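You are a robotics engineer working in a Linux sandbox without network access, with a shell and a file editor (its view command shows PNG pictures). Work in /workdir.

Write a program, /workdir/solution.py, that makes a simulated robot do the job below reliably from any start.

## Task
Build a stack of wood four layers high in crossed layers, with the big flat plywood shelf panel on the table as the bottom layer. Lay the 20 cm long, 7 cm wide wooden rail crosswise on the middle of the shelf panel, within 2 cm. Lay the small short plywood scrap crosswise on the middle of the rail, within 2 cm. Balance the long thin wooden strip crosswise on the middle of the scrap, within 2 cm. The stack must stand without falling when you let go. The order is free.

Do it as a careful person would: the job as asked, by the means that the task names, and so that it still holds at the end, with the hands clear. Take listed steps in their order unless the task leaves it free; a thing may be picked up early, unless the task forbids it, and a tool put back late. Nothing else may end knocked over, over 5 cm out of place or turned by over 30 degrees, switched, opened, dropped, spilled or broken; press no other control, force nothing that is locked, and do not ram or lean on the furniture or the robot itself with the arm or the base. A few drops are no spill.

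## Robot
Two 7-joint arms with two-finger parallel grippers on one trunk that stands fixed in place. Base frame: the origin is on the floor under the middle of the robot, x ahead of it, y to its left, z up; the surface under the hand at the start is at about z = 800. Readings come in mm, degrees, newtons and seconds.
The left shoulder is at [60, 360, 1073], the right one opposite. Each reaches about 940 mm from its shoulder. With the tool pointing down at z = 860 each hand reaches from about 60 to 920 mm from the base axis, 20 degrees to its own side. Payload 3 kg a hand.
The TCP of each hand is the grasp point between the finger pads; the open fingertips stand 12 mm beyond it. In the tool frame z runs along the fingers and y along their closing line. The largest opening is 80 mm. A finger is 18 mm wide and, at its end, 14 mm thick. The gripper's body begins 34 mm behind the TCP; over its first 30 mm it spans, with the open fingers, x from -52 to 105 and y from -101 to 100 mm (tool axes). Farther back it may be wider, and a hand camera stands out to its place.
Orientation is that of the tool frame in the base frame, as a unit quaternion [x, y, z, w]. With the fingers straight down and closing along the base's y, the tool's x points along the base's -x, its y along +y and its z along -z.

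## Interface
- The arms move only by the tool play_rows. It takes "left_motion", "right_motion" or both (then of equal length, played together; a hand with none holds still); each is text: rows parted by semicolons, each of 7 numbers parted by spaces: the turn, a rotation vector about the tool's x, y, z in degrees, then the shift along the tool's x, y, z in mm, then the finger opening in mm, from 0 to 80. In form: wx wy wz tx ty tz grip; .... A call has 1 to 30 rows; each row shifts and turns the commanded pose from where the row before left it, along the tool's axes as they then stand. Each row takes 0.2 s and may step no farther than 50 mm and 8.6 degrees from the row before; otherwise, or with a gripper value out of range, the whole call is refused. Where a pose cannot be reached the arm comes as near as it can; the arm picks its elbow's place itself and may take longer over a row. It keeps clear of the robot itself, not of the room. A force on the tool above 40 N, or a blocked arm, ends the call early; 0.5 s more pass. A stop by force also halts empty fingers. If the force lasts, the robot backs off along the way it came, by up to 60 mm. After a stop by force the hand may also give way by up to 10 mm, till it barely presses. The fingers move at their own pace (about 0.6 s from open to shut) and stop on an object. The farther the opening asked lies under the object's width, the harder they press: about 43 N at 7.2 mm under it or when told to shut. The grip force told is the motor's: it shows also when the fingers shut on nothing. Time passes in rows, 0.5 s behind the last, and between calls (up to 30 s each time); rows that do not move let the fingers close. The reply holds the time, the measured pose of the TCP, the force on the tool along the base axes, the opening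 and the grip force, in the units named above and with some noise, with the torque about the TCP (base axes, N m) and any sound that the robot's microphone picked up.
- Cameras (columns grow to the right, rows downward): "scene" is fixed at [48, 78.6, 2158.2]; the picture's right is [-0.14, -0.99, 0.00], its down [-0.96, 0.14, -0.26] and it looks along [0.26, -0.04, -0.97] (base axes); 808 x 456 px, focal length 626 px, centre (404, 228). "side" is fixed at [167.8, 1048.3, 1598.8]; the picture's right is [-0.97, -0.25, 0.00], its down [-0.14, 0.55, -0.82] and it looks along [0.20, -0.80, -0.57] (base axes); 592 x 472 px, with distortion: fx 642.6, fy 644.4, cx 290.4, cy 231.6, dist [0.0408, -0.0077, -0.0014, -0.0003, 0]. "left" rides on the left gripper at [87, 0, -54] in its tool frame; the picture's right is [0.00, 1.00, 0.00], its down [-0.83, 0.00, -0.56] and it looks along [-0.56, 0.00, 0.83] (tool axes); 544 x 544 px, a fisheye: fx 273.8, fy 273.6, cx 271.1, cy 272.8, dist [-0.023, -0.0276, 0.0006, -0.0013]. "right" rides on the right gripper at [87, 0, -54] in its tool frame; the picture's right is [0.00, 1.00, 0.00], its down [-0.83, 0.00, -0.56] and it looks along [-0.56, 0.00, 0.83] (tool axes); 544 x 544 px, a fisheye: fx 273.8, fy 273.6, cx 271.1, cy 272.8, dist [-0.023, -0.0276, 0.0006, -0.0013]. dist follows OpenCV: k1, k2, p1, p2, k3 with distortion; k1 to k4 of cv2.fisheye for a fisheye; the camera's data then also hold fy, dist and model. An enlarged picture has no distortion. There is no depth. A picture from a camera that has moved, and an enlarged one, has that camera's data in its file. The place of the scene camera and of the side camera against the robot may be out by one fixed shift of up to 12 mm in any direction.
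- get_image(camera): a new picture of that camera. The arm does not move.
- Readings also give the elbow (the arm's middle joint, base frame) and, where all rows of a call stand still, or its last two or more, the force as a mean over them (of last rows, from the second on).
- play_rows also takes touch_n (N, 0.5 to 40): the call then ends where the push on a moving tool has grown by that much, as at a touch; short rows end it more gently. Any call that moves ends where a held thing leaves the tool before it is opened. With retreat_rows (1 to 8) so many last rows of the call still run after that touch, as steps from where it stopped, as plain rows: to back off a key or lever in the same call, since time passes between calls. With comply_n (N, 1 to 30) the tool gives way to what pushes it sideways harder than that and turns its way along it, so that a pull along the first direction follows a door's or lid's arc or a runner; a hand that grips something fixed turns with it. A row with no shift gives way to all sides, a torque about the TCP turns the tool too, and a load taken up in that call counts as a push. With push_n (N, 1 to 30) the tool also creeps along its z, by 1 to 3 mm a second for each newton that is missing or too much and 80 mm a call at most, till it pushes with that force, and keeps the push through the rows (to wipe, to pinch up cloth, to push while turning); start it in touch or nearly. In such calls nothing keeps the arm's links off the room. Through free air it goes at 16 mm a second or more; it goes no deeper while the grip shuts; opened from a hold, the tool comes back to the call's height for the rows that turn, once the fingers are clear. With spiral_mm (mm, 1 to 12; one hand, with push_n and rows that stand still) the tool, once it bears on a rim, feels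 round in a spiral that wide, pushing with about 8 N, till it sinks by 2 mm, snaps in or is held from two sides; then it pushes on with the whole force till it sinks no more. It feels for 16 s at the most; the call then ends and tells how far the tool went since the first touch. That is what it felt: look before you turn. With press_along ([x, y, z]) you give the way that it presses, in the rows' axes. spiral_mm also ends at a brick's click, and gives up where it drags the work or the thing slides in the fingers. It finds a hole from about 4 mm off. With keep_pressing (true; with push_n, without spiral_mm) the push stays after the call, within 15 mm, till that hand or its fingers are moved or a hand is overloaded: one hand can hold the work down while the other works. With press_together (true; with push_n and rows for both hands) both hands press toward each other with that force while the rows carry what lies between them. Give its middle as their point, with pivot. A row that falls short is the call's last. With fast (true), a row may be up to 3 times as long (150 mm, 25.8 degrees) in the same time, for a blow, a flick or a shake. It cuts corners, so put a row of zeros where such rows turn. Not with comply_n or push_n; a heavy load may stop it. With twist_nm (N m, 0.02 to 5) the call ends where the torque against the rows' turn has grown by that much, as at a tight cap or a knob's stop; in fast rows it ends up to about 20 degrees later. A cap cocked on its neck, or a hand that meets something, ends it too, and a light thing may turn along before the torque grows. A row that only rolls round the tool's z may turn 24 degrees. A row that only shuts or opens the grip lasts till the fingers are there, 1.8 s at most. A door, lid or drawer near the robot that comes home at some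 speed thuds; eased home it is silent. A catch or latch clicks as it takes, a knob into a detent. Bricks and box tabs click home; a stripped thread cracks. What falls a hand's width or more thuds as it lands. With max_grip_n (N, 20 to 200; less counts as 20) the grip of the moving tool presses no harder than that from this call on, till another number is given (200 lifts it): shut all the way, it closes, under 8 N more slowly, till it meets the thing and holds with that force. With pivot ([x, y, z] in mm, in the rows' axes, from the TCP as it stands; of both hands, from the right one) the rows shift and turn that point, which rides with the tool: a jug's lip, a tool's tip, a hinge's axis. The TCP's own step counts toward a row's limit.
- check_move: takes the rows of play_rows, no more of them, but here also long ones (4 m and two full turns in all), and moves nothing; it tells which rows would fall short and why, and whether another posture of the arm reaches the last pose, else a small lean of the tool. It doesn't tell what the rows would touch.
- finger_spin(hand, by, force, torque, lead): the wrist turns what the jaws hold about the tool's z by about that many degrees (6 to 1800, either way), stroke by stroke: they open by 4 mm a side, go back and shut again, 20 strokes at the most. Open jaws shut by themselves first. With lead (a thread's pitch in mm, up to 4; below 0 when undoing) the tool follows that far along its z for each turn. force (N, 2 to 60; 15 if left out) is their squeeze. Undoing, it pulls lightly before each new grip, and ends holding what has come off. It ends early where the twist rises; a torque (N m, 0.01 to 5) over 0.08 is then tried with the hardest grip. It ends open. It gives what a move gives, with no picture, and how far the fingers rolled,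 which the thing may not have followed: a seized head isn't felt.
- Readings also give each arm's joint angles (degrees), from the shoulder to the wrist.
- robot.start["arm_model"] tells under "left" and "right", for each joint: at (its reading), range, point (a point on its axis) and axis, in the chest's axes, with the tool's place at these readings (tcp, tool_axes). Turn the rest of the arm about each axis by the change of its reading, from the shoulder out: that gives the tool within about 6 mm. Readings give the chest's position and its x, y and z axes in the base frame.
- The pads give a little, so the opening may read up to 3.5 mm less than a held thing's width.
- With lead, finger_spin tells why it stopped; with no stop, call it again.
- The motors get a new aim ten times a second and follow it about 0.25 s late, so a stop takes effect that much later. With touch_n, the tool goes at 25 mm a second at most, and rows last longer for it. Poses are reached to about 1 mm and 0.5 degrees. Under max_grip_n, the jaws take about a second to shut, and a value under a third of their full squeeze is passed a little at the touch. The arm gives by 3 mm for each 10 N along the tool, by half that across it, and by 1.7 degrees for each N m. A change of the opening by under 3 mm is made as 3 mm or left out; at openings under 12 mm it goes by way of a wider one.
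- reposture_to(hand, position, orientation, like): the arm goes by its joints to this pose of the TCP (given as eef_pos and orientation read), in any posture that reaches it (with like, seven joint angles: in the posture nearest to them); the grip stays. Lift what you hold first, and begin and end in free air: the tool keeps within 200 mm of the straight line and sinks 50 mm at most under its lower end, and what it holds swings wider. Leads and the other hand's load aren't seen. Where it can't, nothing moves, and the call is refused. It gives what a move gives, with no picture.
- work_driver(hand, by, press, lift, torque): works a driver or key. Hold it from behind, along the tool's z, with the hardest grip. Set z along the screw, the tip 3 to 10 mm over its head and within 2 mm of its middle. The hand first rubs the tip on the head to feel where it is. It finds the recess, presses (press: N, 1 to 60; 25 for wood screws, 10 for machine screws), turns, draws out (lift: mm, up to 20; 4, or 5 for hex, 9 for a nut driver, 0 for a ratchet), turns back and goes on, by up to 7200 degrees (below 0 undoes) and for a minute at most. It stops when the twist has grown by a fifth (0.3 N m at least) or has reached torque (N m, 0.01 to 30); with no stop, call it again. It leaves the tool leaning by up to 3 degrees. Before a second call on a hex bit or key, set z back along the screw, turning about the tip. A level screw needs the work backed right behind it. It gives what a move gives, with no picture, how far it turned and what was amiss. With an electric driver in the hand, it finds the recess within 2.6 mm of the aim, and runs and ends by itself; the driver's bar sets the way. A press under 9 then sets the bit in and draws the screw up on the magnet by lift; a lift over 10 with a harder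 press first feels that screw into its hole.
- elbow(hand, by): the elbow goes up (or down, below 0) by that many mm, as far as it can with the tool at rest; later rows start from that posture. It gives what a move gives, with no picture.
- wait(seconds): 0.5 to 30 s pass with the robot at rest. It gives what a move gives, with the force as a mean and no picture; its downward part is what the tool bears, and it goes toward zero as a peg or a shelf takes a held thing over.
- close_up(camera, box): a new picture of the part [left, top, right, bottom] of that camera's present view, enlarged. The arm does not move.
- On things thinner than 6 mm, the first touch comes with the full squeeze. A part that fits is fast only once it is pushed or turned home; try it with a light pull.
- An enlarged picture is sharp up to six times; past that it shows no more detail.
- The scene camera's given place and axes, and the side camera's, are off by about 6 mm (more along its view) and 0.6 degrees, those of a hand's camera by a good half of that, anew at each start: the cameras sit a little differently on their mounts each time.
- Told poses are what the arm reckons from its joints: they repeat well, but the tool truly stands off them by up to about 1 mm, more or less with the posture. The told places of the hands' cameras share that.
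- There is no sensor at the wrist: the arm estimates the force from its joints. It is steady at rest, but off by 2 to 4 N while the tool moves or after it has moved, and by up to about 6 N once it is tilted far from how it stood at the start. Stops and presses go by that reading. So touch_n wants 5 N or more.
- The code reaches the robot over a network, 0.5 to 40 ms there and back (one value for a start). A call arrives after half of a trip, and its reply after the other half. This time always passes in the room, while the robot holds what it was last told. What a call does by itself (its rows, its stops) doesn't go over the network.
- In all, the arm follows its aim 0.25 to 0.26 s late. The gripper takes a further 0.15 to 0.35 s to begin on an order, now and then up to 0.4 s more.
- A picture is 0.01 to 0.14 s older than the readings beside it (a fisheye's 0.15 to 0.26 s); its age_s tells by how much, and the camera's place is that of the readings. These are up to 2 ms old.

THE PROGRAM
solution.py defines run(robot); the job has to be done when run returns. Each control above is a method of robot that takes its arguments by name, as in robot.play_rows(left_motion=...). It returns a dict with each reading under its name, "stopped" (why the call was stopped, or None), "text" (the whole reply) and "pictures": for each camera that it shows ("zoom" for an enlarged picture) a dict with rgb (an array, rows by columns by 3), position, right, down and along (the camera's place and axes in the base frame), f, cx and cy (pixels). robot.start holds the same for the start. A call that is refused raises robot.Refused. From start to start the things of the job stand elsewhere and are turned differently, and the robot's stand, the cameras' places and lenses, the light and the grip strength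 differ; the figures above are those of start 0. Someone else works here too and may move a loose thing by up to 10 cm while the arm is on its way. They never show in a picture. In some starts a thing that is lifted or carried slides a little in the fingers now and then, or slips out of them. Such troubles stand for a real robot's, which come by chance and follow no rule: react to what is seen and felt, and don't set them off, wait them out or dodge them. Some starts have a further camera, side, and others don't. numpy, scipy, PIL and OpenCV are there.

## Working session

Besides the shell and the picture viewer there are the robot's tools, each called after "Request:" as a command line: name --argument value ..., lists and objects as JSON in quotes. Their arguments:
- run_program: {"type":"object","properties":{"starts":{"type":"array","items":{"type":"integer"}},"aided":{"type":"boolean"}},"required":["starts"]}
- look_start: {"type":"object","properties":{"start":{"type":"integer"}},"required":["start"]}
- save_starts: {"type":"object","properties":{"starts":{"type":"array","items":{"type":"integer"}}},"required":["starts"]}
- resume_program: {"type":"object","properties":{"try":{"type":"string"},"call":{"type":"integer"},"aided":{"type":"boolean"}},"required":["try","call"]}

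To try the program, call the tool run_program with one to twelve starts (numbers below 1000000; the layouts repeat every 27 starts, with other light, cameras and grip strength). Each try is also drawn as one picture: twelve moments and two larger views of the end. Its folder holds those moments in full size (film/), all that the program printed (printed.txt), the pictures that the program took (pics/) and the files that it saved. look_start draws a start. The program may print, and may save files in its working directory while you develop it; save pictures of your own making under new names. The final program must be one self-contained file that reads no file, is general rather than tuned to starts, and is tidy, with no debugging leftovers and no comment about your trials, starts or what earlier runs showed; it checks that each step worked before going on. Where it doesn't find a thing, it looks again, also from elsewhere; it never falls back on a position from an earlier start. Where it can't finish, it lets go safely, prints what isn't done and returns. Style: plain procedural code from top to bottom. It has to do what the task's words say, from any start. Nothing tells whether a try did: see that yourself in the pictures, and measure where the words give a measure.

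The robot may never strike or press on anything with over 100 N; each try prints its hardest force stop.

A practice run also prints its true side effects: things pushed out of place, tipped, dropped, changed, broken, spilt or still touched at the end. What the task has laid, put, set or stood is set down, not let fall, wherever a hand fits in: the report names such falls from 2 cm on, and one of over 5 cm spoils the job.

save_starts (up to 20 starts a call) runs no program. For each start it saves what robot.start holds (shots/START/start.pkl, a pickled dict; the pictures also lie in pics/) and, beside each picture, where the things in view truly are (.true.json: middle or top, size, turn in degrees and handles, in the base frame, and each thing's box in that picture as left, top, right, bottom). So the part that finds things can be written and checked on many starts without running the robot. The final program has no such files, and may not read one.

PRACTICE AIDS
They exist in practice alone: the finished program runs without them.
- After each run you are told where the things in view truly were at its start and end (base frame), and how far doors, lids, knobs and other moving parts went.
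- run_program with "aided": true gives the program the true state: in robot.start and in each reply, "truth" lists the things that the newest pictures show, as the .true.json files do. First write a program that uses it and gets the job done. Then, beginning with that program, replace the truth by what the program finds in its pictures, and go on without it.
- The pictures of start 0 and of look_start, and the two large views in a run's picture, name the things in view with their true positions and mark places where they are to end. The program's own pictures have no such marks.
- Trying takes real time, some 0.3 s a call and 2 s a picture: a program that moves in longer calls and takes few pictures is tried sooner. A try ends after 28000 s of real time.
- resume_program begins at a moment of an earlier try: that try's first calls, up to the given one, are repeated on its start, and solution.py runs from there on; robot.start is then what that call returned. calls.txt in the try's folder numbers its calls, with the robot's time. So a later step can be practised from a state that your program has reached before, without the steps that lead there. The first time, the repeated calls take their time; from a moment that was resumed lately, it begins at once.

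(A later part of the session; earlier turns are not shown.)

```bash
cd /workdir/dev && cat a_vision.py
```

```text
"""Stacks rail, scrap and strip crosswise on the shelf panel, with the left arm.

The hand camera surveys the bench: the pieces are found by their outlines, the clutter by stereo.
A piece that the hand cannot get round is first slid clear under the fingertips. Every step is
checked, and the next one is chosen from where the pieces are then seen to lie.

Lengths are in mm and angles in degrees. A piece's pose is (centre, axes), with x along its length.
A hand pose is (x, y, z, yaw, pitch, roll), with all angles zero when the fingers point down.
"""
from types import SimpleNamespace

import cv2
import numpy as np
from scipy import ndimage, optimize
from scipy.spatial.transform import Rotation

TABLE = 800.0
LAYERS = ["panel", "rail", "scrap", "strip"]
SIZE = {"panel": np.array([485.0, 222.0, 17.6]), "rail": np.array([200.0, 70.0, 19.0]),
        "scrap": np.array([94.0, 40.0, 18.0]), "strip": np.array([220.0, 30.0, 12.0])}

# Blends of the logarithms of red, green and blue. Sun and shade leave the redness much as it is.
TONE = np.array([-0.6, 1.6, 0.0], "f4")
WARMTH = np.array([1.2, 0.0, -1.2], "f4")
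REDNESS = np.array([1.0, -1.6, 0.6], "f4")
REDDER_THAN_PANEL = {"panel": 0.0, "rail": 0.0, "scrap": -0.025, "strip": -0.012}
GRAIN = 0.025  # the steepest change of tone that is put down to the wood's grain
GLARE = np.log(248 + 15.0)

UP = np.array([0.0, 0.0, 1.0])
SIDES = np.array([[1.0, 0, 0], [-1, 0, 0], [0, 1, 0], [0, -1, 0]])
FINGERS_DOWN = np.diag([-1.0, 1.0, -1.0])
SHOULDER = np.array([60.0, 360.0, 1073.0])
CAMERA_ON_TOOL = np.array([87.0, 0.0, -54.0])
MOUNT_SPREAD = np.array([3, 3, 3, 0.3, 0.3, 0.3])  # how far the camera may sit off its given place
FLAT = (30, 30, 0, 0, 0, 10)                       # how far a fit may shift and turn a piece that lies flat,
ANY_WAY = (30, 30, 10, 15, 15, 10)                 # one that may lean on another,
HELD = (20, 1, 4, 0.5, 6, 0.5)                     # and one between the fingers

CELL = 6.0
GRID_CORNER = np.array([0.0, -640.0, TABLE - 18])
GRID_SHAPE = (200, 230, 74)


# ---------------------------------------------------------------- geometry

def turn(axis, degrees):
    return Rotation.from_rotvec(np.radians(degrees) * np.asarray(axis, float)).as_matrix()


def unit(vectors):
    return vectors / (np.linalg.norm(vectors, axis=-1, keepdims=True) + 1e-9)


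def lattice(*ticks):
    return np.stack(np.meshgrid(*ticks, indexing="ij"), -1).reshape(-1, len(ticks)).astype(float)


def heading(pose):
    return np.degrees(np.arctan2(pose[1][1, 0], pose[1][0, 0]))


def flat_pose(name, xy, base, yaw):
    return np.array([xy[0], xy[1], base + SIZE[name][2] / 2]), turn(UP, yaw)


def is_flat(pose):
    return pose[1][2, 2] > 0.99999


def top_of(name, pose):
    return pose[0][2] + SIZE[name][2] / 2


def without(poses, *names):
    return {name: pose for name, pose in poses.items() if name not in names}


def box_distance(points, name, pose):
    """Distance of points from a piece, below zero inside it."""
    out = np.abs((points - pose[0]) @ pose[1]) - SIZE[name] / 2
    return np.linalg.norm(np.maximum(out, 0), axis=-1) + np.minimum(out.max(-1), 0)


def underside(name, pose):
    """Points spread over a piece's lower face."""
    length, width, height = SIZE[name]
    points = lattice(np.linspace(-0.5, 0.5, 13) * length, [-width / 2, 0, width / 2], [-height / 2])
    return points @ pose[1].T + pose[0]


def overlap(name, pose, other, other_pose):
    """How deep two pieces reach into each other as seen from above; below zero if they are apart."""
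    depths = []
    for axis in (*pose[1].T[:2], *other_pose[1].T[:2]):
        axis = unit(axis * [1, 1, 0])
        reach = np.abs(axis @ pose[1]) @ SIZE[name] / 2 + np.abs(axis @ other_pose[1]) @ SIZE[other] / 2
        depths.append(reach - abs(axis @ (pose[0] - other_pose[0])))
    return min(depths)


def box_in_way(origin, rays, low, high, reach=np.inf):
    """Which rays meet the box before they have gone `reach` times their length."""
    rays = np.where(np.abs(rays) < 1e-9, 1e-9, rays)
    a, b = (np.asarray(low) - origin) / rays, (np.asarray(high) - origin) / rays
    enter, leave = np.minimum(a, b).max(-1), np.maximum(a, b).min(-1)
    return (enter < leave) & (leave > 0) & (enter < reach)


def hidden(eye, points, poses):
    """Which points lie behind a piece, as seen from the eye."""
    covered = np.zeros(points.shape[:-1], bool)
    for name, (centre, axes) in poses.items():
        box = SIZE[name] / 2 + [2, 2, -1.5]
        covered |= box_in_way((eye - centre) @ axes, (points - eye) @ axes, -box, box, 1.0)
    return covered


# ---------------------------------------------------------------- pictures

def make_view(picture, tool_place, tool_axes, gap):
    """A hand camera picture as logarithms of its colours, blank where it shows the hand itself."""
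    view = {key: picture[key] for key in ("f", "fy", "cx", "cy", "dist")}
    view["place"] = np.array(picture["position"], float)
    view["axes"] = Rotation.from_matrix(np.array([picture["right"], picture["down"], picture["along"]]).T).as_matrix()
    rows, cols = picture["rgb"].shape[:2]
    u, v = np.meshgrid((np.arange(cols) - view["cx"]) / view["f"], (np.arange(rows) - view["cy"]) / view["fy"])
    radius = np.hypot(u, v) + 1e-9
    angles = np.linspace(0, 1.2, 200)
    angle = np.interp(radius, angles * np.polyval([*view["dist"][::-1], 1], angles ** 2), angles)
    view["rays"] = np.dstack([u * np.sin(angle) / radius, v * np.sin(angle) / radius, np.cos(angle)]).astype("f4")
    eye, rays = (view["place"] - tool_place) @ tool_axes, view["rays"] @ view["axes"].T @ tool_axes
    blind = (radius > 1.0) | box_in_way(eye, rays, [-50, -125, -120], [32, 125, -30])
    for side in (-1, 1):
        for z_low, z_high, thickness in ((-10, 15, 19), (-45, -10, 31)):
            y_low, y_high = sorted([side * (gap / 2 - 3), side * (gap / 2 + thickness)])
            blind |= box_in_way(eye, rays, [-13, y_low, z_low], [13, y_high, z_high])
    view["whole"] = np.where(blind[..., None], np.nan, np.log(picture["rgb"] + 15.0)).astype("f4")
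    view["colour"] = view["whole"].copy()
    return view


def camera(view, mount):
    """Place and axes of a view's camera, corrected for how it sits on its mount."""
    return view["place"] + view["axes"] @ mount[:3], view["axes"] @ turn(mount[3:], 1)


def sample(view, mount, points, layer="colour"):
    """The view's colours at points of the room; NaN where it does not show them."""
    place, axes = camera(view, mount)
    rays = ((points - place) @ axes).reshape(len(points), -1, 3)
    aside = np.hypot(rays[..., 0], rays[..., 1]) + 1e-9
    angle = np.arctan2(aside, rays[..., 2])
    scale = np.where(angle < 1.1, angle * np.polyval([*view["dist"][::-1], 1], angle ** 2), 9.0) / aside
    u = view["cx"] + view["f"] * scale * rays[..., 0]
    v = view["cy"] + view["fy"] * scale * rays[..., 1]
    values = cv2.remap(view[layer], u.astype("f4"), v.astype("f4"), cv2.INTER_LINEAR, borderValue=(np.nan,) * 4)
    return values.reshape(points.shape)


# ---------------------------------------------------------------- finding the pieces

def propose(views, mount, base, centre=(560, 50), span=1300, step=2.5, count=5):
    """For each piece, the likeliest poses lying flat at height `base`, by its outline in all views."""
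    n = int(span / step) // 2 * 2 + 1
    ticks = (np.arange(n) - n // 2) * step
    xs, ys = np.meshgrid(centre[0] + ticks, centre[1] + ticks)
    slopes = []
    for view in views:
        tones = [sample(view, mount, np.dstack([xs, ys, np.full_like(xs, z)])) @ TONE for z in (base, base + 16)]
        foot, top = (np.gradient(cv2.GaussianBlur(tone, (5, 5), 1.0), step) for tone in tones)
        slopes.append((foot, top, (view["place"][0] - xs).astype("f4"), (view["place"][1] - ys).astype("f4")))
    seen_by = sum(np.isfinite(top[0] + top[1]).astype("f4") for _, top, _, _ in slopes)
    best = {name: (np.zeros((n, n), "f4"), np.zeros((n, n))) for name in LAYERS}
    for yaw in np.arange(0, 90, 2.0):
        spin = cv2.getRotationMatrix2D((n // 2, n // 2), yaw, 1)
        edges = []
        for angle in np.radians(yaw + np.array([0, 180, 90, 270])):
            c, s = np.float32(np.cos(angle)), np.float32(np.sin(angle))
            total = 0
            for foot, top, dx, dy in slopes:
                # A side that faces the camera ends at its foot, one that faces away at its top.
                gy, gx = np.where(dx * c + dy * s > 0, foot, top)
                fall = -(gx * c + gy * s)
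                fall = np.fmax(np.maximum(fall, -0.3 * fall) - np.abs(gx * s - gy * c), 0)
                total = total + cv2.dilate(fall / (fall + 0.02), np.ones((3, 3), "u1"))
            edges.append(cv2.warpAffine(total / (seen_by + 0.5), spin, (n, n)))
        for name, (scores, yaws) in best.items():
            length, width = np.round(SIZE[name][:2] / step).astype(int).tolist()
            for extra, a, b in ((0, length, width), (90, width, length)):
                score = (np.roll(cv2.blur(edges[0], (1, b)), -(a // 2), 1) * np.roll(cv2.blur(edges[1], (1, b)), a // 2, 1)
                         * np.roll(cv2.blur(edges[2], (a, 1)), -(b // 2), 0) * np.roll(cv2.blur(edges[3], (a, 1)), b // 2, 0))
                score = cv2.warpAffine(score, spin, (n, n), flags=cv2.INTER_LINEAR | cv2.WARP_INVERSE_MAP)
                yaws[score > scores] = yaw + extra
                np.maximum(scores, score, out=scores)
    proposals = {name: [] for name in LAYERS}
    for name, (scores, yaws) in best.items():
        for _ in range(count):
            i, j = np.unravel_index(scores.argmax(), scores.shape)
            proposals[name].append(flat_pose(name, (xs[i, j], ys[i, j]), base, yaws[i, j]))
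            cv2.circle(scores, (int(j), int(i)), int(25 / step), 0, -1)
    return proposals


def find_edges(view, mount, name, pose, others, window):
    """Looks for a piece's edges within `window` of where its pose puts them, stretch by stretch."""
    half, (centre, axes) = SIZE[name] / 2, pose
    place, view_axes = camera(view, mount)
    eye = (place - centre) @ axes
    spots, sides, facing, stretches = [], [], [], []
    for side, normal in enumerate(SIDES):
        along = np.abs(np.cross(normal, UP))
        length = along @ half - 3
        faces_camera = eye @ normal > np.abs(normal) @ half
        for part in np.linspace(-length, length, max(2, round(length / 9)) * 7).reshape(-1, 7):
            stretch = len(spots)
            for height in (half[2], -half[2])[:1 + faces_camera]:
                spots.append(normal * half + part[:, None] * along + height * UP)
                sides.append(side)
                facing.append(faces_camera)
                stretches.append(stretch)
    spots, normals = np.array(spots), SIDES[sides]
    offsets = np.arange(-window - 4, window + 4.1, 0.5)
    profiles = sample(view, mount, (spots[:, :, None] + offsets[:, None] * normals[:, None, None]) @ axes.T + centre).mean(1)
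    profiles[hidden(place, spots @ axes.T + centre, others).any(1)] = np.nan
    fall = -2 * ndimage.gaussian_filter1d(profiles, 1.6, axis=1, order=1, radius=5)
    shown = np.isfinite(fall[:, np.abs(offsets) <= 2, 0]).all(1)
    # The pieces are mostly paler than what lies round them.
    strength = np.hypot(np.maximum(fall @ TONE, -0.6 * fall @ TONE), fall @ WARMTH)
    grain = np.minimum(np.nanpercentile(strength[shown], 35, axis=1), GRAIN) if shown.any() else 0
    strength = np.nan_to_num(strength)
    peaks = (strength >= np.roll(strength, 1, 1)) & (strength > np.roll(strength, -1, 1)) & (np.abs(offsets) <= window)
    rows = np.arange(len(spots))
    i = (strength * peaks * (1 - 0.5 * (offsets / window) ** 2)).argmax(1).clip(1, len(offsets) - 2)
    before, at, after = (strength[rows, i + k] for k in (-1, 0, 1))
    offset = offsets[i] + 0.25 * np.clip((before - after) / np.minimum(before - 2 * at + after, -1e-9), -2, 2)
    rays = ((spots[:, 3] + offset[:, None] * normals) @ axes.T + centre - place)[shown]
    ranges = np.linalg.norm(rays, axis=1)
    return SimpleNamespace(ray=rays @ view_axes, side=np.array(sides)[shown], facing=np.array(facing)[shown],
                           stretch=np.array(stretches)[shown],
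                           clarity=np.clip(((at * peaks[rows, i])[shown] - grain) / (0.03 + grain), 0, 1),
                           noise=0.4 + (0.3 + 0.0013 * ranges) * ranges / np.maximum(-rays[:, 2], 30))


def edge_misses(view, mount, name, pose, edges):
    """How far outside the piece each edge lies; on a side that faces the camera, from its top or its foot."""
    place, view_axes = camera(view, mount)
    half, normals = SIZE[name] / 2, SIDES[edges.side]
    eye, rays = (place - pose[0]) @ pose[1], edges.ray @ view_axes.T @ pose[1]
    top, foot = (((eye + rays * ((z - eye[2]) / rays[:, 2:])) * normals).sum(1) - np.abs(normals) @ half
                 for z in (half[2], -half[2]))
    return np.where(edges.facing & (np.abs(foot) < np.abs(top)), foot, top)


def fit(views, mount, poses, others, slack=FLAT, windows=(8, 5, 3), calibrate=False):
    """Moves the poses, and to calibrate also the camera's mount, onto the edges seen. Gives both."""
    spread = np.concatenate([np.tile(slack, len(poses)), MOUNT_SPREAD * calibrate])
    free = spread > 0
    start = np.concatenate([np.zeros(6 * len(poses)), mount])

    def unpack(values):
        x = start.copy()
        x[free] = values * spread[free]
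        return {name: (centre + axes @ step[:3], axes @ turn(step[3:], 1))
                for (name, (centre, axes)), step in zip(poses.items(), x.reshape(-1, 6))}, x[-6:]

    def errors(values):
        moved, seat = unpack(values)
        misses = np.concatenate([edge_misses(view, seat, name, moved[name], e) / e.noise for view, name, e in found])
        return np.concatenate([np.sign(misses) * np.sqrt(np.log1p((misses * 3 / window) ** 2)) * weights, values])

    values = start[free] / spread[free]
    for window in windows:
        moved, seat = unpack(values)
        found = [(view, name, find_edges(view, seat, name, pose, without({**others, **moved}, name), window))
                 for view in views for name, pose in moved.items()]
        weights = np.concatenate([np.sqrt(2 * e.clarity / np.bincount(e.side)[e.side]) for _, _, e in found])
        values = optimize.least_squares(errors, values, max_nfev=15, x_scale="jac").x
    return unpack(values)


def edge_support(views, mount, name, pose, others):
    """The shares of a piece's ends and of its long sides that show an edge; NaN where they are out of sight."""
    good, weight, count = np.zeros((3, 4))
    for view in views:
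        e = find_edges(view, mount, name, pose, others, 4)
        marks = (np.abs(edge_misses(view, mount, name, pose, e)) < 0.6 + 1.3 * e.noise) * e.clarity
        for stretch in set(e.stretch):
            rows = e.stretch == stretch
            side, sharpness = e.side[rows][0], e.noise[rows][0] ** -2
            good[side] += sharpness * marks[rows].max()
            weight[side] += sharpness
            count[side] += 1
    shares, trust = (good / (weight + 1e-9)).reshape(2, 2), (count / (count + 2)).reshape(2, 2)
    return (shares * trust).sum(1) / np.where(trust.any(1), trust.sum(1), np.nan)


def face_colours(view, mount, name, pose, others):
    """The colours that a view shows on a piece's top."""
    spots = lattice(np.linspace(-1, 1, 15), np.linspace(-1, 1, 5), [1]) * (SIZE[name] / 2 - [7, 7, 0])
    patches = (spots[:, None] + 1.5 * SIDES) @ pose[1].T + pose[0]
    colours = sample(view, mount, patches).mean(1)[~hidden(camera(view, mount)[0], patches[:, 0], others)]
    return colours[np.isfinite(colours[:, 0])]


def panel_redness(views, mount, poses):
    """How red the panel looks in this camera and light; NaN if glare hides it."""
    colours = np.vstack([face_colours(view, mount, "panel", poses["panel"], without(poses, "panel")) for view in views])
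    colours = colours[colours.max(1) < GLARE]
    return np.median(colours @ REDNESS) if len(colours) > 30 else np.nan


def likeness(views, mount, name, pose, others, redness):
    """From 0 to 1, how well outline and colour bear the pose out; NaN unless an end and a long side are in sight."""
    fitting = []
    for face in (face_colours(view, mount, name, pose, others) for view in views):
        if len(face) > 5:
            off = np.nan_to_num(face @ REDNESS - redness - REDDER_THAN_PANEL[name]) * (face.max(1) < GLARE)
            fitting.extend(np.clip(2 - np.abs(off) / 0.035, 0, 1) * (np.abs(face @ TONE - np.median(face @ TONE)) < 0.5))
    shares = edge_support(views, mount, name, pose, others)
    return (shares.mean() + shares.min()) / 2 * min(sum(fitting) / (0.85 * len(fitting) + 1), 1)


# ---------------------------------------------------------------- mapping the clutter

def depth_map(first, second, mount, size=720, f=250.0, shifts=96):
    """Stereo between two views, for a made-up camera that looks straight down from the first."""
    a, b = camera(first, mount)[0], camera(second, mount)[0]
    right = unit(b - a)
    down = unit(np.cross(-UP, right))
    axes = np.column_stack([right, down, np.cross(right, down)])
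    u, v = np.meshgrid((np.arange(-shifts, size) - size / 2) / f, (np.arange(size) - size / 2) / f)
    rays = np.dstack([u, v, np.ones_like(u)]) @ axes.T
    images, shown = [], []
    for view, place in ((first, a), (second, b)):
        colour = sample(view, mount, place + rays, "whole")
        shown.append(cv2.erode(np.isfinite(colour[..., 0]).astype("u1"), np.ones((9, 9), "u1")) > 0)
        colour = cv2.GaussianBlur(np.nan_to_num(colour, nan=4.5), (0, 0), 0.7)
        images.append(np.clip((colour - 2.8) * 90, 0, 255).astype("u1"))
    matcher = cv2.StereoSGBM_create(0, shifts, 5, P1=300, P2=3000, disp12MaxDiff=1, preFilterCap=31, uniquenessRatio=8,
                                    speckleWindowSize=60, speckleRange=1, mode=cv2.STEREO_SGBM_MODE_HH)
    shift = matcher.compute(*images) / 16.0
    rows, cols = np.indices(shift.shape)
    matched = (shift > 4) & shown[0] & shown[1][rows, np.clip(cols - shift.astype(int), 0, cols)]
    baseline = np.linalg.norm(b - a)
    depth = np.where(matched, f * baseline / np.maximum(shift, 1), np.nan)[:, shifts:]
    return SimpleNamespace(place=a, axes=axes, depth=depth.astype("f4"), f=f, baseline=baseline)


def depth_along(depths, rays):
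    """How many times their length the rays go from a depth map's camera before they meet a surface."""
    x, y, z = np.moveaxis(rays.astype("f4") @ depths.axes.astype("f4"), -1, 0)
    u, v = (part / np.maximum(z, 1e-3) * depths.f + len(depths.depth) / 2 for part in (x, y))
    return cv2.remap(depths.depth, u, v, cv2.INTER_NEAREST, borderValue=np.nan) / np.maximum(z, 1e-3)


def blank_clutter(view, beside, mount, ceiling):
    """Blanks what stands above the ceiling in a view, so that it neither passes for a piece nor spoils one."""
    place, axes = camera(view, mount)
    rays = view["rays"] @ axes.T
    heights = np.fmin.reduce([place[2] + rays[..., 2] * depth_along(depth_map(view, other, mount), rays) for other in beside])
    tall = ndimage.binary_opening(heights > ceiling, iterations=3)
    tall = ndimage.binary_dilation(tall, iterations=20, mask=~(heights < ceiling))
    view["colour"][ndimage.binary_closing(tall, iterations=4)] = np.nan


def headroom(views, mount, name, pose, ceiling):
    """The share of the ceiling over a piece that some view, with its clutter blanked, sees through."""
    spots = underside(name, pose)[:, None] * [1, 1, 0] + ceiling * UP
    return np.any([np.isfinite(sample(view, mount, spots)) for view in views], 0).mean()


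def map_room(stations, mount, poses):
    """Gives each cell's distance from the clutter, and how far inside the bench's edge each column stands."""
    cells = (GRID_CORNER + CELL * np.moveaxis(np.indices(GRID_SHAPE), 0, -1)).astype("f4")
    solid, empty = np.zeros((2, *GRID_SHAPE), int)
    for views in stations:
        for first, second in zip(views, views[1:] + views[:1]):
            d = depth_map(first, second, mount)
            x, y, z = (d.axes.T.astype("f4") @ (cells - d.place.astype("f4")).reshape(-1, 3).T).reshape(3, GRID_SHAPE[0], -1)
            middle = len(d.depth) / 2
            seen = cv2.remap(d.depth, x / z * d.f + middle, y / z * d.f + middle, cv2.INTER_NEAREST, borderValue=np.nan)
            slack = CELL + 0.3 * z ** 2 / (d.f * d.baseline)
            solid += (np.abs(seen - z) < slack).reshape(GRID_SHAPE)
            empty += (seen - z >= slack).reshape(GRID_SHAPE)
    filled = (solid >= 2) & (2 * solid >= empty)
    bench = ndimage.binary_opening(ndimage.binary_closing(filled[..., :8].any(-1), iterations=3), iterations=2)
    apart = cells[..., 2] > TABLE + 27
    for name, pose in poses.items():
        apart[..., :24] &= box_distance(cells[..., :24, :] - 10 * UP, name, pose) > 18
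    filled &= apart
    labels, _ = ndimage.label(filled, np.ones((3, 3, 3)))
    filled &= (np.bincount(labels.ravel()) >= 25)[labels]
    # What no camera has seen through counts as filled, under a surface or close to one.
    unseen = (empty < 2) & apart
    filled |= unseen & np.logical_or.accumulate(filled[..., ::-1], -1)[..., ::-1]
    filled = ndimage.binary_dilation(filled, iterations=8, mask=unseen & (empty == 0))
    filled[..., :8] = filled[..., 8:9]
    return (ndimage.distance_transform_edt(~filled, CELL).astype("f4"),
            ndimage.distance_transform_edt(ndimage.binary_fill_holes(bench), CELL))


def look_up(grid, points):
    """A grid's values at points of the room."""
    index = ((points - GRID_CORNER) / CELL)[..., :grid.ndim].reshape(-1, grid.ndim)
    return ndimage.map_coordinates(grid, index.T, order=1, mode="nearest").reshape(points.shape[:-1])
```

```bash
cd /workdir/dev && cat b_plan.py; cat z_dev.py y_drop.py show.py crop.py ev.py build.sh lg.sh weak.sh
```

```text
# ---------------------------------------------------------------- room for the arm

# Balls (x, y, z, radius) that fill the gripper's body, its camera and the wrist, in the tool's axes.
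PALM = np.vstack([lattice([-17, 17], np.linspace(-89, 89, 8), [-47], [13]),
                  lattice([0], np.linspace(-74, 74, 5), [-66, -85], [30]),
                  lattice([50, 71, 92], [-11, 11], [-48], [14]),
                  [[-38, 0, -52, 21], [-38, 0, -72, 21], [82, 0, -66, 26], [50, 0, -88, 24], [0, 70, -118, 32]],
                  lattice([0], [0], [-135, -172, -210, -248], [47])])
# Balls (back along the forearm, out to its bulging side, radius) from the wrist's middle.
FOREARM = np.array([[0, -10, 54], [0, 45, 52], [0, 82, 47], [60, 85, 45], [125, 80, 46], [190, 55, 52],
                    [250, 15, 58], [320, 0, 60]], float)
LEANS = np.array([-15.0, -10, -5, 0, 8, 16, 24])
CARRY_HEIGHT = 36.0
HOVER = 45.0
LAST_STEP = 18.0
HIGH = TABLE + 430
CONVINCING = 0.57
SURE = 0.7
BEARABLE = 3.0  # the most strain that a pose may have


def hand_axes(hands):
    return Rotation.from_euler("ZYX", hands[..., 3:], degrees=True).as_matrix() @ FINGERS_DOWN


def bearing(places):
    return np.degrees(np.arctan2(places[..., 1] - SHOULDER[1], places[..., 0] - SHOULDER[0]))


def hand_pose(places, axes):
    """Hand poses for places and axes of the tool, with the yaw that the wrist can turn to."""
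    angles = Rotation.from_matrix(axes @ FINGERS_DOWN).as_euler("ZYX", degrees=True)
    middle = bearing(places) - 45
    angles[..., 0] = (angles[..., 0] - middle + 180) % 360 - 180 + middle
    return np.concatenate([places, angles], -1)


def raised(hands, by):
    return hands + np.multiply.outer(by, [0, 0, 1, 0, 0, 0])


def arm_posture(hands):
    """The arm with its elbow up: wrist, elbow, forearm and the angles of the last two joints."""
    axes = hand_axes(hands)
    fingers = axes[..., 2]
    hub = hands[:, :3] - 207 * fingers
    inward = unit(np.cross(fingers, np.cross((SHOULDER - hub) * [1, 1, 0], fingers)))
    offset = inward
    for _ in range(3):
        wrist = hub + 88 * offset
        reach = np.linalg.norm(wrist - SHOULDER, axis=1, keepdims=True)
        along = (wrist - SHOULDER) / reach
        above = unit(UP - along * along[:, 2:])
        angle = np.arccos(np.clip((393 ** 2 + reach ** 2 - 327 ** 2) / (2 * 393 * reach), -1, 1))
        back, to_elbow = (above * np.sin(a) - along * np.cos(a) for a in (angle + np.radians(12), angle))
        offset = unit(np.cross(fingers, np.cross(back, fingers)) + 0.1 * inward)
    twist = hands[:, 3] - bearing(hands)
    twist += (np.degrees(np.arctan2((offset * axes[..., 1]).sum(1), (offset * axes[..., 0]).sum(1))) - twist + 180) % 360 - 180
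    return SimpleNamespace(axes=axes, wrist=wrist, reach=reach[:, 0], elbow=wrist + 393 * to_elbow, back=back,
                           side=np.cross(offset, fingers), twist=twist,
                           bend=np.degrees(np.arctan2((back * inward).sum(1), -(back * fingers).sum(1))))


def forearm_room(scene, arm):
    balls = arm.wrist[:, None] + FOREARM[:, :1] * arm.back[:, None] + FOREARM[:, 1:2] * arm.side[:, None]
    return (look_up(scene.clutter, balls) - FOREARM[:, 2]).min(1)


def finger_balls(gap):
    """Balls that fill the fingers, short of their very ends, which may come close to what lies under them."""
    return np.array([[x, side * (gap / 2 + radius), z, radius] for side in (-1, 1)
                     for x, z, radius in ((-3, 1.5, 7.5), (3, 1.5, 7.5), (0, -4, 8.5), (0, -14, 11), (0, -26, 13))])


def shortfall(room, need, want):
    """Zero where there is the room wanted, one where there is just the room needed, then rising steeply."""
    return np.maximum((want - room) / (want - need), 0) ** 3


def strain(scene, hands, gap, poses, load=np.empty((0, 3)), close=True):
    """How hard each hand pose is on the arm's reach and on the room round it.

    `load` holds points of a held piece in the tool's axes. With `close`, the fingers may come near the pieces.
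    """
    shape, hands = hands.shape[:-1], hands.reshape(-1, 6)
    arm = arm_posture(hands)
    balls = np.vstack([PALM, finger_balls(gap), np.column_stack([load, np.zeros(len(load))])])
    points = hands[:, None, :3] + balls[:, :3] @ arm.axes.transpose(0, 2, 1)
    to_clutter = look_up(scene.clutter, points) - balls[:, 3]
    to_pieces = np.full(points.shape[:2], 99.0)
    low = points[..., 2] - balls[:, 3] < TABLE + 100
    for name, pose in poses.items():
        to_pieces[low] = np.minimum(to_pieces[low], box_distance(points[low], name, pose))
    to_pieces -= balls[:, 3]
    to_table = points[..., 2] - balls[:, 3] - TABLE
    body, tips = slice(len(PALM)), slice(len(PALM), None)
    total = (shortfall(to_clutter[:, body].min(1), 7, 30) + shortfall(forearm_room(scene, arm), 22, 55)
             + shortfall(to_clutter[:, tips].min(1), 2, 18)
             + shortfall(np.minimum(to_pieces, to_table)[:, body].min(1), 4, 10)
             + (shortfall(to_pieces[:, tips].min(1), 1, 6) if close else
                shortfall(np.minimum(to_pieces, to_table)[:, tips].min(1), 7, 15))
             + shortfall(-arm.reach, -706, -680) + shortfall(arm.reach, 222, 255) + shortfall(arm.bend, 10, 22)
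             + shortfall(-np.abs(arm.twist + 45), -152, -135))
    return total.reshape(shape)


def reach_strain(scene, hands, gap, poses):
    """The strain of coming down to hand poses from above."""
    return np.max([strain(scene, raised(hands, by), gap, poses) for by in (0, HOVER / 2, HOVER)], 0)


# ---------------------------------------------------------------- planning

def spread_out(waypoints, count):
    """Poses along paths of waypoints, `count` to each leg."""
    legs = np.diff(waypoints, axis=-2)[..., None, :]
    poses = waypoints[..., :-1, None, :] + legs * (np.arange(1, count + 1) / count)[:, None]
    return poses.reshape(*waypoints.shape[:-2], -1, 6)


def plan_path(scene, start, goal, gap, poses, load=np.empty((0, 3))):
    """Waypoints from start to goal, found by random search, or None. A load is kept low over the bench."""
    def costs(paths, count):
        hands = spread_out(paths, count)
        hard = np.minimum(strain(scene, hands, gap, poses, load, close=False), 60)
        steps = np.repeat(np.linalg.norm(np.diff(paths, axis=1) * [1, 1, 1, 2, 4, 4], axis=-1), count, 1) / count
        risk = 0
        if len(load):
            risk = (np.maximum(hands[..., 2] - min(start[2], goal[2]), 0) / 100
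                    + shortfall(look_up(scene.bench, hands[..., :3]), 30, 80))
        return ((0.15 + hard + risk) * steps).sum(1) + 20 * hard.max(1), hard.max(1)

    best = np.linspace(start, goal, 5)
    allowed = strain(scene, best[[0, -1]], gap, poses, load, close=False).max()
    if costs(best[None], 20)[1][0] <= min(allowed, 1) + 0.02:
        return best[-1:]
    spread = np.array([60, 60, 8, 25, 0, 0] if len(load) else [70, 70, 80, 25, 7, 4])
    for scale in np.concatenate([np.geomspace(1.5, 0.15, 9)] * 3).reshape(3, -1):
        for factor in scale:
            paths = np.tile(best, (70, 1, 1))
            noise = scene.random.normal(size=(69, 1, 6)) + scene.random.normal(size=(69, 3, 6))
            paths[1:, 1:4] += 0.7 * factor * spread * noise * (scene.random.random((69, 3, 1)) < 0.8)
            best = paths[costs(paths, 9)[0].argmin()]
        if costs(best[None], 30)[1][0] <= allowed + 1:
            return best[1:]
    return None


def opening(name):
    return min(SIZE[name][1] + 12, 80)


def holds_of(name):
    """The ways (lean, shift along its length) to hold a piece across its width."""
    return lattice(LEANS, np.linspace(-1, 1, 5) * {"rail": 36, "scrap": 24, "strip": 12}[name])


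def grips(name, pose, holds):
    """The hand poses for holds on a piece, either way round, with the fingertips just above its foot."""
    lean = np.radians(holds[:, 0])
    height = 3 + 12 * np.cos(lean) + 9 * np.abs(np.sin(lean)) - SIZE[name][2] / 2
    places = np.column_stack([holds[:, 1], 0 * height, height])
    leaning = turn(np.outer(holds[:, 0], [0, 1, 0]), 1) @ FINGERS_DOWN
    return np.array([hand_pose(pose[0] + places @ axes.T, axes @ leaning) for axes in (pose[1], pose[1] @ turn(UP, 180))])


def plan_grip(scene, poses, name, goal, hand):
    """The hold that suits both taking a piece and laying it at the goal."""
    holds, others = holds_of(name), without(poses, name)
    take, lay = grips(name, poses[name], holds), grips(name, goal, holds)
    hard = (reach_strain(scene, take, opening(name), others)[:, None]
            + reach_strain(scene, lay, opening(name), others)[None])
    effort = (np.abs(take[:, None, :, 3] - lay[None, :, :, 3]) + np.abs(take[:, None, :, 3] - hand[3])) / 2000
    cost = hard + effort + 0.08 * (holds[:, 0] / 15) ** 2 + 0.1 * (holds[:, 1] / holds[:, 1].max()) ** 2
    i, j, k = np.unravel_index(cost.argmin(), cost.shape)
    return SimpleNamespace(name=name, cost=cost[i, j, k], strain=hard[i, j, k], hand=take[i, k], gap=opening(name),
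                           hold=holds[k], lay=lay[j, k], shift=None)


def free_runs(scene, poses, name):
    """The shifts along which a piece can slide without meeting anything or leaving the bench."""
    pose, runs = poses[name], []
    points = underside(name, pose) + 10 * UP
    level = {other: p for other, p in without(poses, name).items() if top_of(other, p) > pose[0][2] - SIZE[name][2]}
    for angle in np.arange(0, 360, 22.5):
        for length in (8, 16, 28, 42, 60, 80, 105, 130):
            shift = turn(UP, angle)[:, 0] * length
            moved = (pose[0] + shift, pose[1])
            if (look_up(scene.clutter, points + shift).min() < min(look_up(scene.clutter, points).min() - 1, 10)
                    or look_up(scene.bench, moved[0]) < min(look_up(scene.bench, pose[0]) - 1, 55)
                    or any(overlap(name, moved, *o) > max(overlap(name, pose, *o) + 0.5, -8) for o in level.items())):
                break
            runs.append(shift)
    return runs


def slid_by(name, poses, shift):
    """A piece's pose after a slide. One that leans comes to lie flat once it is off the others."""
    pose = (poses[name][0] + shift, poses[name][1])
    if is_flat(pose) or any(overlap(name, pose, *other) > -5 for other in without(poses, name).items()):
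        return pose
    return flat_pose(name, pose[0], TABLE, heading(pose))


def presses(name, pose):
    """Hand poses with the shut fingertips on a piece's top, and what their lean and offset cost."""
    spots = lattice(np.array([-1, 0, 1]) * SIZE[name][0] / 5, np.arange(-180, 180, 15.0), [-20, -10, 0, 12, 24], [-12, 0, 12])
    hands = np.zeros((len(spots), 6))
    hands[:, 3:] = spots[:, 1:] + [heading(pose), 0, 0]
    axes = hand_axes(hands)
    tips = lattice([-9, 9], [-14, 14], [12]) @ axes.transpose(0, 2, 1)
    places = pose[0] + np.outer(spots[:, 0], pose[1][:, 0]) + SIZE[name][2] / 2 * pose[1][:, 2]
    places -= 12 * axes[..., 2] * [1, 1, 0] + np.outer(tips[..., 2].min(1), UP)
    return hand_pose(places, axes), 0.1 * (spots[:, 2] / 20) ** 2 + 0.15 * (spots[:, 3] != 0) + 0.25 * (spots[:, 0] != 0)


def plan_slide(scene, poses, slid, name, goal, hand):
    """The slide of one piece after which the piece `name` is easiest to take, or None."""
    pose, others = poses[slid], without(poses, slid)
    hands, effort = presses(slid, pose)
    effort += np.abs(hands[:, 3] - hand[3]) / 2000
    first = np.argsort(strain(scene, hands, 0, others) + effort)[:40]
    hands, effort = hands[first], effort[first]
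    hard = reach_strain(scene, hands, 0, others)
    options = [(plan_grip(scene, {**poses, slid: slid_by(slid, poses, shift)}, name, goal, hand).cost
                + np.linalg.norm(shift) / 400, shift) for shift in free_runs(scene, poses, slid)]
    plans = []
    for cost, shift in sorted(options, key=lambda option: option[0])[:15]:
        way = np.append(shift, [0, 0, 0])
        worst = np.max([hard, strain(scene, hands + way / 2, 0, others), reach_strain(scene, hands + way, 0, others)], 0)
        k = (worst + effort).argmin()
        plans.append(SimpleNamespace(name=slid, cost=cost + 0.5 * (worst[k] + effort[k]) + 0.3, strain=worst[k],
                                     hand=hands[k], gap=0, shift=shift))
    return min(plans, key=lambda plan: plan.cost, default=None)


def plan_step(scene, name, goal, hand, loose):
    """The next thing to do to bring a piece to its goal: take it, or first slide it or a loose neighbour."""
    poses = scene.poses
    plans = [plan_grip(scene, poses, name, goal, hand)]
    if plans[0].cost > 0.6:
        plans += [plan_slide(scene, poses, slid, name, goal, hand) for slid in loose
                  if overlap(slid, poses[slid], name, poses[name]) > -35]
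    return min((plan for plan in plans if plan and plan.strain < BEARABLE), key=lambda plan: plan.cost, default=None)


def goal_of(name, poses):
    """Where a piece belongs: crosswise on the middle of the layer below."""
    below = LAYERS[LAYERS.index(name) - 1]
    return flat_pose(name, poses[below][0], top_of(below, poses[below]), heading(poses[below]) + 90)


def in_place(name, poses):
    pose, goal = poses[name], goal_of(name, poses)
    askew = (heading(pose) - heading(goal) + 90) % 180 - 90
    return (is_flat(pose) and abs(pose[0][2] - goal[0][2]) < 4
            and np.linalg.norm(pose[0] - goal[0]) < 10 and abs(askew) < 6)


def in_the_way(name, poses):
    """The piece that has to be put aside before `name` can go to its goal, or None."""
    goal, loose = goal_of(name, poses), LAYERS[LAYERS.index(name):]
    found = [other for other in loose[1:]
             if overlap(other, poses[other], name, poses[name]) > 3 and poses[other][0][2] > poses[name][0][2] + 3
             or overlap(other, poses[other], name, goal) > -10 and poses[other][0][2] > goal[0][2] - SIZE[name][2] / 2]
    if not found:
        return None
    found += [other for other in loose if any(overlap(other, poses[other], f, poses[f]) > 3 for f in found)]
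    highest = max(found, key=lambda other: poses[other][0][2])
    return None if highest == name else highest


def parking(scene, name, holds):
    """A free place on the bench for a piece, and the hand pose that lays it there with one of the holds."""
    others, options = without(scene.poses, name), []
    for x, y, yaw in lattice(np.arange(250, 900, 30), np.arange(-200, 500, 30), [0, 90]):
        pose = flat_pose(name, (x, y), TABLE, yaw)
        points = underside(name, pose) + 10 * UP
        apart = -max(overlap(name, pose, *other) for other in others.items())
        if apart > 8 and look_up(scene.bench, pose[0]) > 55 and look_up(scene.clutter, points).min() > 25:
            hands = grips(name, pose, holds).reshape(-1, 6)
            hard = reach_strain(scene, hands, opening(name), others)
            cost = (hard.min() + 0.5 * shortfall(apart, 20, 110) + 0.5 * shortfall(look_up(scene.bench, pose[0]), 55, 110)
                    + np.linalg.norm(pose[0] - scene.poses["panel"][0]) / 2000)
            options.append((cost, pose, hands[hard.argmin()]))
    return min(options, key=lambda option: option[0], default=(0, None, None))[1:]


# ================================================================ dev logging
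import pickle as _pk, time as _time, warnings as _w
np.set_printoptions(precision=1, suppress=True, linewidth=200)
_TN = {'plywood shelf panel': 'panel', 'fir rail': 'rail', 'plywood scrap': 'scrap', 'fir trim strip': 'strip'}
_D = SimpleNamespace(truth={}, pics=[], n=0, lines=[], bot=None, maps=[], t0=0)
def _log(*a):
    _D.lines.append('[%d] ' % _D.n + ' '.join(str(x) for x in a))
def _err(name, pose):
    t = _D.truth.get(name)
    if not t: return ''
    d = pose[0] - t['centre']
    return 'err(%.1f %.1f %.1f %.1f)' % (*d, (heading(pose) - t['yaw'] + 90) % 180 - 90)
class _Proxy:
    def __init__(s, r): s._r = r; s.start = r.start; s.Refused = r.Refused; s.note(r.start)
    def note(s, r):
        T = r.get('truth')
        if T:
            T = T['things'] if isinstance(T, dict) else T
            for t in T:
                if t['name'] in _TN:
                    n = _TN[t['name']]; _D.truth[n] = t
    def __getattr__(s, k):
        f = getattr(s._r, k)
        def g(**kw):
            r = f(**kw); _D.n += 1; s.note(r)
            if k == 'get_image':
                b = _D.bot
                _D.pics.append(dict(n=_D.n, pic=r['pictures']['left'], hand=b.hand.copy(), gap=b.reply['left_finger_gap'], truth=dict(_D.truth), poses=dict(b.poses), mount=b.mount.copy()))
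            else:
                h = read_hand(r); dev = np.linalg.norm(arm_posture(h[None]).elbow[0] - r['left_elbow'])
                _log('   .', k, 'rows', kw.get('left_motion', '').count(';') + 1, 'touch' if 'touch_n' in kw else '', h, 'F', np.array(r['left_wrist_force']), 'gap', r['left_finger_gap'], 'elb %.0f' % dev, 'q', np.array(r['left_joint angles']).round().astype(int), ('STOP ' + str(r['stopped'])) if r['stopped'] else '', r.get('sound') or '')
                if 'sound' in r['text'] or 'heard' in r['text']: _log('   SOUND', [l for l in r['text'].split('\n') if 'sound' in l or 'heard' in l])
            return r
        return g
def _wrap(name, show):
    f = globals()[name]
    def g(*a, **k):
        if name == 'move': _D.bot = a[0]; return f(*a, **k)
        r = f(*a, **k); _log(name, show(r, *a, **k)); return r
    globals()[name] = g
_wrap('move', None)
_wrap('confirm', lambda r, b, v, n, *a: ' | '.join('%s %.2f %s %s' % (k, m, b.poses[k][0], _err(k, b.poses[k])) for k, m in r.items()))
_wrap('candidates', lambda r, b, v, n, p, l: n + ' views %d base %.0f ' % (len(v), p[0][0][2] - SIZE[n][2] / 2) + ' '.join('%.2f%s' % (m, q[0].round().astype(int) if m > 0.5 else '') for m, q in r))
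def _sv(r, b):
    _D.maps.append((b.clutter[::1].astype('f2'), b.bench))
    return '%s mount %s ' % (r, b.mount.round(2).tolist()) + ' | '.join('%s %s %.0f %s%s' % (k, p[0], heading(p), _err(k, p), '' if is_flat(p) else ' TILT %.1f' % np.degrees(np.arccos(p[1][2, 2]))) + (' TRUETILT %s' % _D.truth[k]['tilt'] if _D.truth.get(k, {}).get('tilt', 0) > 1 else '') for k, p in b.poses.items()) + ''.join(' MISSING %s %s' % (k, [t[x] for x in ('centre', 'yaw', 'tilt')]) for k, t in _D.truth.items() if k not in b.poses)
_wrap('survey', _sv)
_wrap('plan_step', lambda p, *a: 'NONE' if p is None else '%s cost %.2f strain %.2f %s shift %s' % (p.name, p.cost, p.strain, p.hand, p.shift))
_wrap('take', lambda r, b, p: 'FAILED' if r is None else 'held %s' % r[0])
_wrap('laying_pose', lambda r, h, held, g: 'held %s pitch %.1f; change %s' % (held[0], np.degrees(np.arcsin(held[1][2, 0])), r - h))
def _aim(r, b, n, held, *a):
    t = _D.truth.get(n)
    return '%s' % (r is not None) + (' true held-expected %s tilt %s' % ((np.array(t['centre']) - _D.pics[-1]['hand'][:3]) @ hand_axes(_D.pics[-1]['hand']) - held[0], t.get('tilt')) if t else '')
_wrap('aim', _aim)
_wrap('slide', lambda r, *a: r)
_wrap('carry', lambda r, *a: r)
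_wrap('inspect', lambda r, *a: r)
_wrap('parking', lambda r, *a: r[1])
_pp = plan_path
def plan_path(*a):
    r = _pp(*a)
    if r is None: _log('NO PATH', a[1], a[2])
    return r
_run = run
def run(robot):
    t0 = _time.time()
    try:
        _run(_Proxy(robot))
    finally:
        open('log.txt', 'w').write('\n'.join(_D.lines) + '\n')
        _pk.dump(dict(pics=_D.pics, maps=_D.maps[:1]), open('dev.pkl', 'wb'))
        print('calls', _D.n, 'surveys', len(_D.maps), 'real %.0f' % (_time.time() - t0))


# ================================================================ dev: deliberate drops
_SC = {(698, 368): ('rail', 258), (614, 377): ('rail', 120), (391, 368): ('scrap', 255), (638, 349): ('scrap', 50), (865, 356): ('strip', 52), (638, 337): ('strip', 100), (502, 275): ('strip', 25), (426, 184): ('scrap', 400), (321, 347): ('rail', 235), (574, 255): ('strip', 250), (455, 235): ('scrap', 30), (564, 330): ('scrap', 75), (407, 272): ('strip', 40), (699, 407): ('rail', 275), (441, 369): ('scrap', 270)}
_mv = move
def move(bot, waypoints, gap, *a, **k):
    if not hasattr(_D, 'sc') and 'scrap' in _D.truth:
        c = np.array(_D.truth['scrap']['centre'][:2]); key = min(_SC, key=lambda q: np.linalg.norm(c - q))
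        _D.sc = _SC[key] if np.linalg.norm(c - key) < 4 else None
    sc = getattr(_D, 'sc', None)
    if sc and gap == 0 and holding(bot, sc[0]):
        hs = spread_out(np.array([bot.hand, *waypoints]), 200)
        d = np.linalg.norm((hs[:, :3] - goal_of(sc[0], bot.poses)[0])[:, :2], axis=1)
        if d.min() < sc[1] and np.ptp(d) > 3:
            _mv(bot, [hs[np.argmax(d < sc[1])]], 0, *a, **k); _D.sc = None
            _mv(bot, [bot.hand] * 3, opening(sc[0])); _mv(bot, [bot.hand] * 3, 0); _log('DROPPED', sc, bot.hand)
            return False
    return _mv(bot, waypoints, gap, *a, **k)
import sys,pickle
exec(open('/workdir/dev/a_vision.py').read()+open('/workdir/dev/b_plan.py').read()+open('/workdir/dev/c_act.py').read())
from mont import mont
def load(run): return pickle.load(open(f'/workdir/runs/{run}/dev.pkl','rb'))
def view_of(e): return make_view(e['pic'],e['hand'][:3],hand_axes(e['hand']),e['gap'])
def proj(v,m,pts):
    place,axes=camera(v,m); r=(pts-place)@axes; a=np.hypot(r[:,0],r[:,1])+1e-9; an=np.arctan2(a,r[:,2])
    s=np.where(an<1.15,an*np.polyval([*v['dist'][::-1],1],an**2),np.nan)/a
    return np.stack([v['cx']+v['f']*s*r[:,0],v['cy']+v['fy']*s*r[:,1]],1)
def outline(im,v,m,n,p,col):
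    c=np.array([[1,1,1],[1,-1,1],[-1,-1,1],[-1,1,1],[1,1,1]])*SIZE[n]/2@p[1].T+p[0]
    for a,b in zip(c,c[1:]):
        for u in proj(v,m,np.linspace(a,b,int(np.linalg.norm(a-b)/6)+2)):
            if np.isfinite(u).all(): cv2.circle(im,tuple(np.round(u).astype(int).tolist()),1,col,-1)
def tposes(e): return {n:(np.array(t['centre'],float),turn(UP,t['yaw'])) for n,t in e['truth'].items()}
if __name__=='__main__':
    d=load(sys.argv[1]); ims=[]; L=[]
    for e in d['pics']:
        if str(e['n']) in sys.argv[2:]:
            v=view_of(e); im=e['pic']['rgb'][...,::-1].copy()
            im[np.isnan(v['colour'][...,0])]//=2
            for n,p in e['poses'].items(): outline(im,v,e['mount'],n,p,(0,0,255))
            ims.append(im); L.append(e['n'])
    mont(ims,3,1 if len(ims)<7 else 0.85,'/workdir/dev/m1.png',L)
from ds import *
def crop(run,n,items,m,pad=25,size=430):
    e=[e for e in load(run)['pics'] if e['n']==n][0]; v=view_of(e); im=e['pic']['rgb'][...,::-1].copy()
    U=np.vstack([proj(v,m,np.vstack([underside(nm,p),underside(nm,p)+SIZE[nm][2]*UP])) for nm,p,c in items]); U=U[np.isfinite(U).all(1)]
    lo,hi=np.clip(U.min(0)-pad,0,543),np.clip(U.max(0)+pad,0,543); c=(lo+hi)/2; h=(hi-lo).max()/2; k=size/(2*h)
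    M=np.array([[k,0,-k*(c[0]-h)],[0,k,-k*(c[1]-h)]]); out=cv2.warpAffine(im,M,(size,size),flags=cv2.INTER_CUBIC)
    for nm,p,col in items:
        cs=np.array([[1,1,1],[1,-1,1],[-1,-1,1],[-1,1,1],[1,1,1]])*SIZE[nm]/2@p[1].T+p[0]
        for a,b in zip(cs,cs[1:]):
            for u in proj(v,m,np.linspace(a,b,int(np.linalg.norm(a-b)/12)+2)):
                if np.isfinite(u).all(): cv2.circle(out,tuple(np.round(M@[*u,1]).astype(int).tolist()),1,col,-1)
    return out
from ds import *
def views_of(d,m):
    E={e['n']:e for e in d['pics']}; V={}
    S=[e for e in d['pics'][:12]]
    for i in range(0,12,3):
        vs=[view_of(e) for e in S[i:i+3]]; blank_clutter(vs[0],vs[1:],np.zeros(6),849); V[S[i]['n']]=vs[0]
    return E,V
def evaluate(refit=False,part=slice(None)):
    rows=[]
    for f in sorted(glob.glob('set_*.pkl'))[part]:
        items,m=pickle.load(open(f,'rb')); d=load(items[0][0]); E,V=views_of(d,m); cache={}
        T=tposes(d['pics'][11]); red=panel_redness(list(V.values()),m,T)
        for run,k,ns,n,p,oth,ok,err in items:
            for i in ns:
                if i not in cache: cache[i]=V[i] if i in V else view_of(E[i])
            if len(cache)>8: cache={i:cache[i] for i in ns}
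            vs=[cache[i] for i in ns]
            if refit and ok:
                t=tposes(E[ns[-1]] if k[0]!='S' else d['pics'][11])[n]; t=(np.r_[t[0][:2],p[0][2]],t[1]); p=fit(vs,m,{n:(t[0]+[2,-2,0],t[1])},oth)[0][n]; err=np.linalg.norm(p[0]-t[0])
            rows.append((run,k,ns,n,ok,err,likeness(vs,m,n,p,oth,red),p,edge_support(vs,m,n,p,oth)))
    return rows
def report(rows,f=lambda x:x):
    for k in ('S2','S4','H','L','I'):
        for n in LAYERS:
            P=[r for r in rows if r[1]==k and r[3]==n and r[4]]
            pos=np.sort([f(r[6]) for r in P]); neg=np.array([f(r[6]) for r in rows if r[1]==k and r[3]==n and not r[4]])
            if len(pos): print('%-3s%-6s'%(k,n),'pos(%d)'%len(pos),pos[:5],'nan',np.isnan(pos).sum(),'err %.1f %.1f'%(np.mean([r[5] for r in P]),max(r[5] for r in P)),' neg(%d)'%len(neg),np.sort(np.nan_to_num(neg))[::-1][:5])
if __name__=='__main__':
    import multiprocessing as mp
    rows=sum(mp.Pool(2).starmap(evaluate,[(True,slice(0,None,2)),(True,slice(1,None,2))]),[]); report(rows); pickle.dump(rows,open('rows.pkl','wb'))
    for n in LAYERS[:0]:
        print(n,'L support pos',np.sort([np.nanmean(r[8]) for r in rows if r[1]=='L' and r[3]==n and r[4]]),'neg pct',np.nanpercentile([np.nanmean(r[8]) for r in rows if r[1]=='L' and r[3]==n and not r[4]],[25,50,75,90]))
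#!/bin/bash
cd /workdir/dev
if [ "$1" = final ]; then cat a_vision.py b_plan.py c_act.py > ../solution.py; else cat a_vision.py b_plan.py c_act.py z_dev.py $2 > ../solution.py; fi
python -c "import sys; sys.path.insert(0,'/workdir'); sys.dont_write_bytecode=True; import solution" && wc -l ../solution.py
#!/bin/bash
# condensed log: run [from] [to]
awk -v a=${2:-0} -v b=${3:-9999} '{n=substr($1,2,length($1)-2)+0} n>=a && n<=b' /workdir/runs/$1/log.txt | grep -v -e '   \. [a-z_]* rows.*\]  *$' | sed -e 's/  */ /g' -e 's/\[ /[/g' -e 's/stopped in row \([0-9]*\) (left hand): the force on the tool changed.*/touch \1/' -e 's/ q \[[^]]*\]//' | cut -c1-${4:-260}
#!/bin/bash
# only the notable lines of each run's log
for d in /workdir/runs/$1*; do echo "== $(basename $d)"; python - $d/log.txt <<'PY'
import re,sys
for l in open(sys.argv[1]):
    l=re.sub(r'\s+',' ',l.strip()).replace('[ ','['); n=l.split()[0]
    if ' confirm ' in l:
        for m in re.finditer(r'(\w+) ([\d.]+) \[[^\]]*\] ?(?:err\(([^)]*)\))?',l.split('confirm')[1]):
            e=[float(x) for x in m[3].split()] if m[3] else [0]*4
            if float(m[2])<0.78 or max(abs(e[0]),abs(e[1]))>4: print(n,'confirm',m[1],m[2],m[3])
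    elif ' candidates ' in l:
        v=sorted([float(x) for x in re.findall(r' (\d\.\d\d)',l)]+[0,0])[::-1]
        if v[0]<0.78 or v[1]>0.6: print(l[:150])
    elif ' aim ' in l:
        e=re.search(r'expected \[([^\]]*)\] tilt (\S+)',l)
        if 'False' in l or e and (max(abs(float(x)) for x in e[1].split())>3.2 or float(e[2])>1): print(l)
    elif ' laying_pose ' in l:
        if max(abs(float(x)) for x in re.search(r'change \[([^\]]*)\]',l)[1].split())>3: print(l)
    elif re.search('False|FAILED|NO PATH|NONE|parking|TILT|SOUND',l) or 'STOP' in l and 'force on the tool changed' not in l: print(l[:230])
PY
done
```

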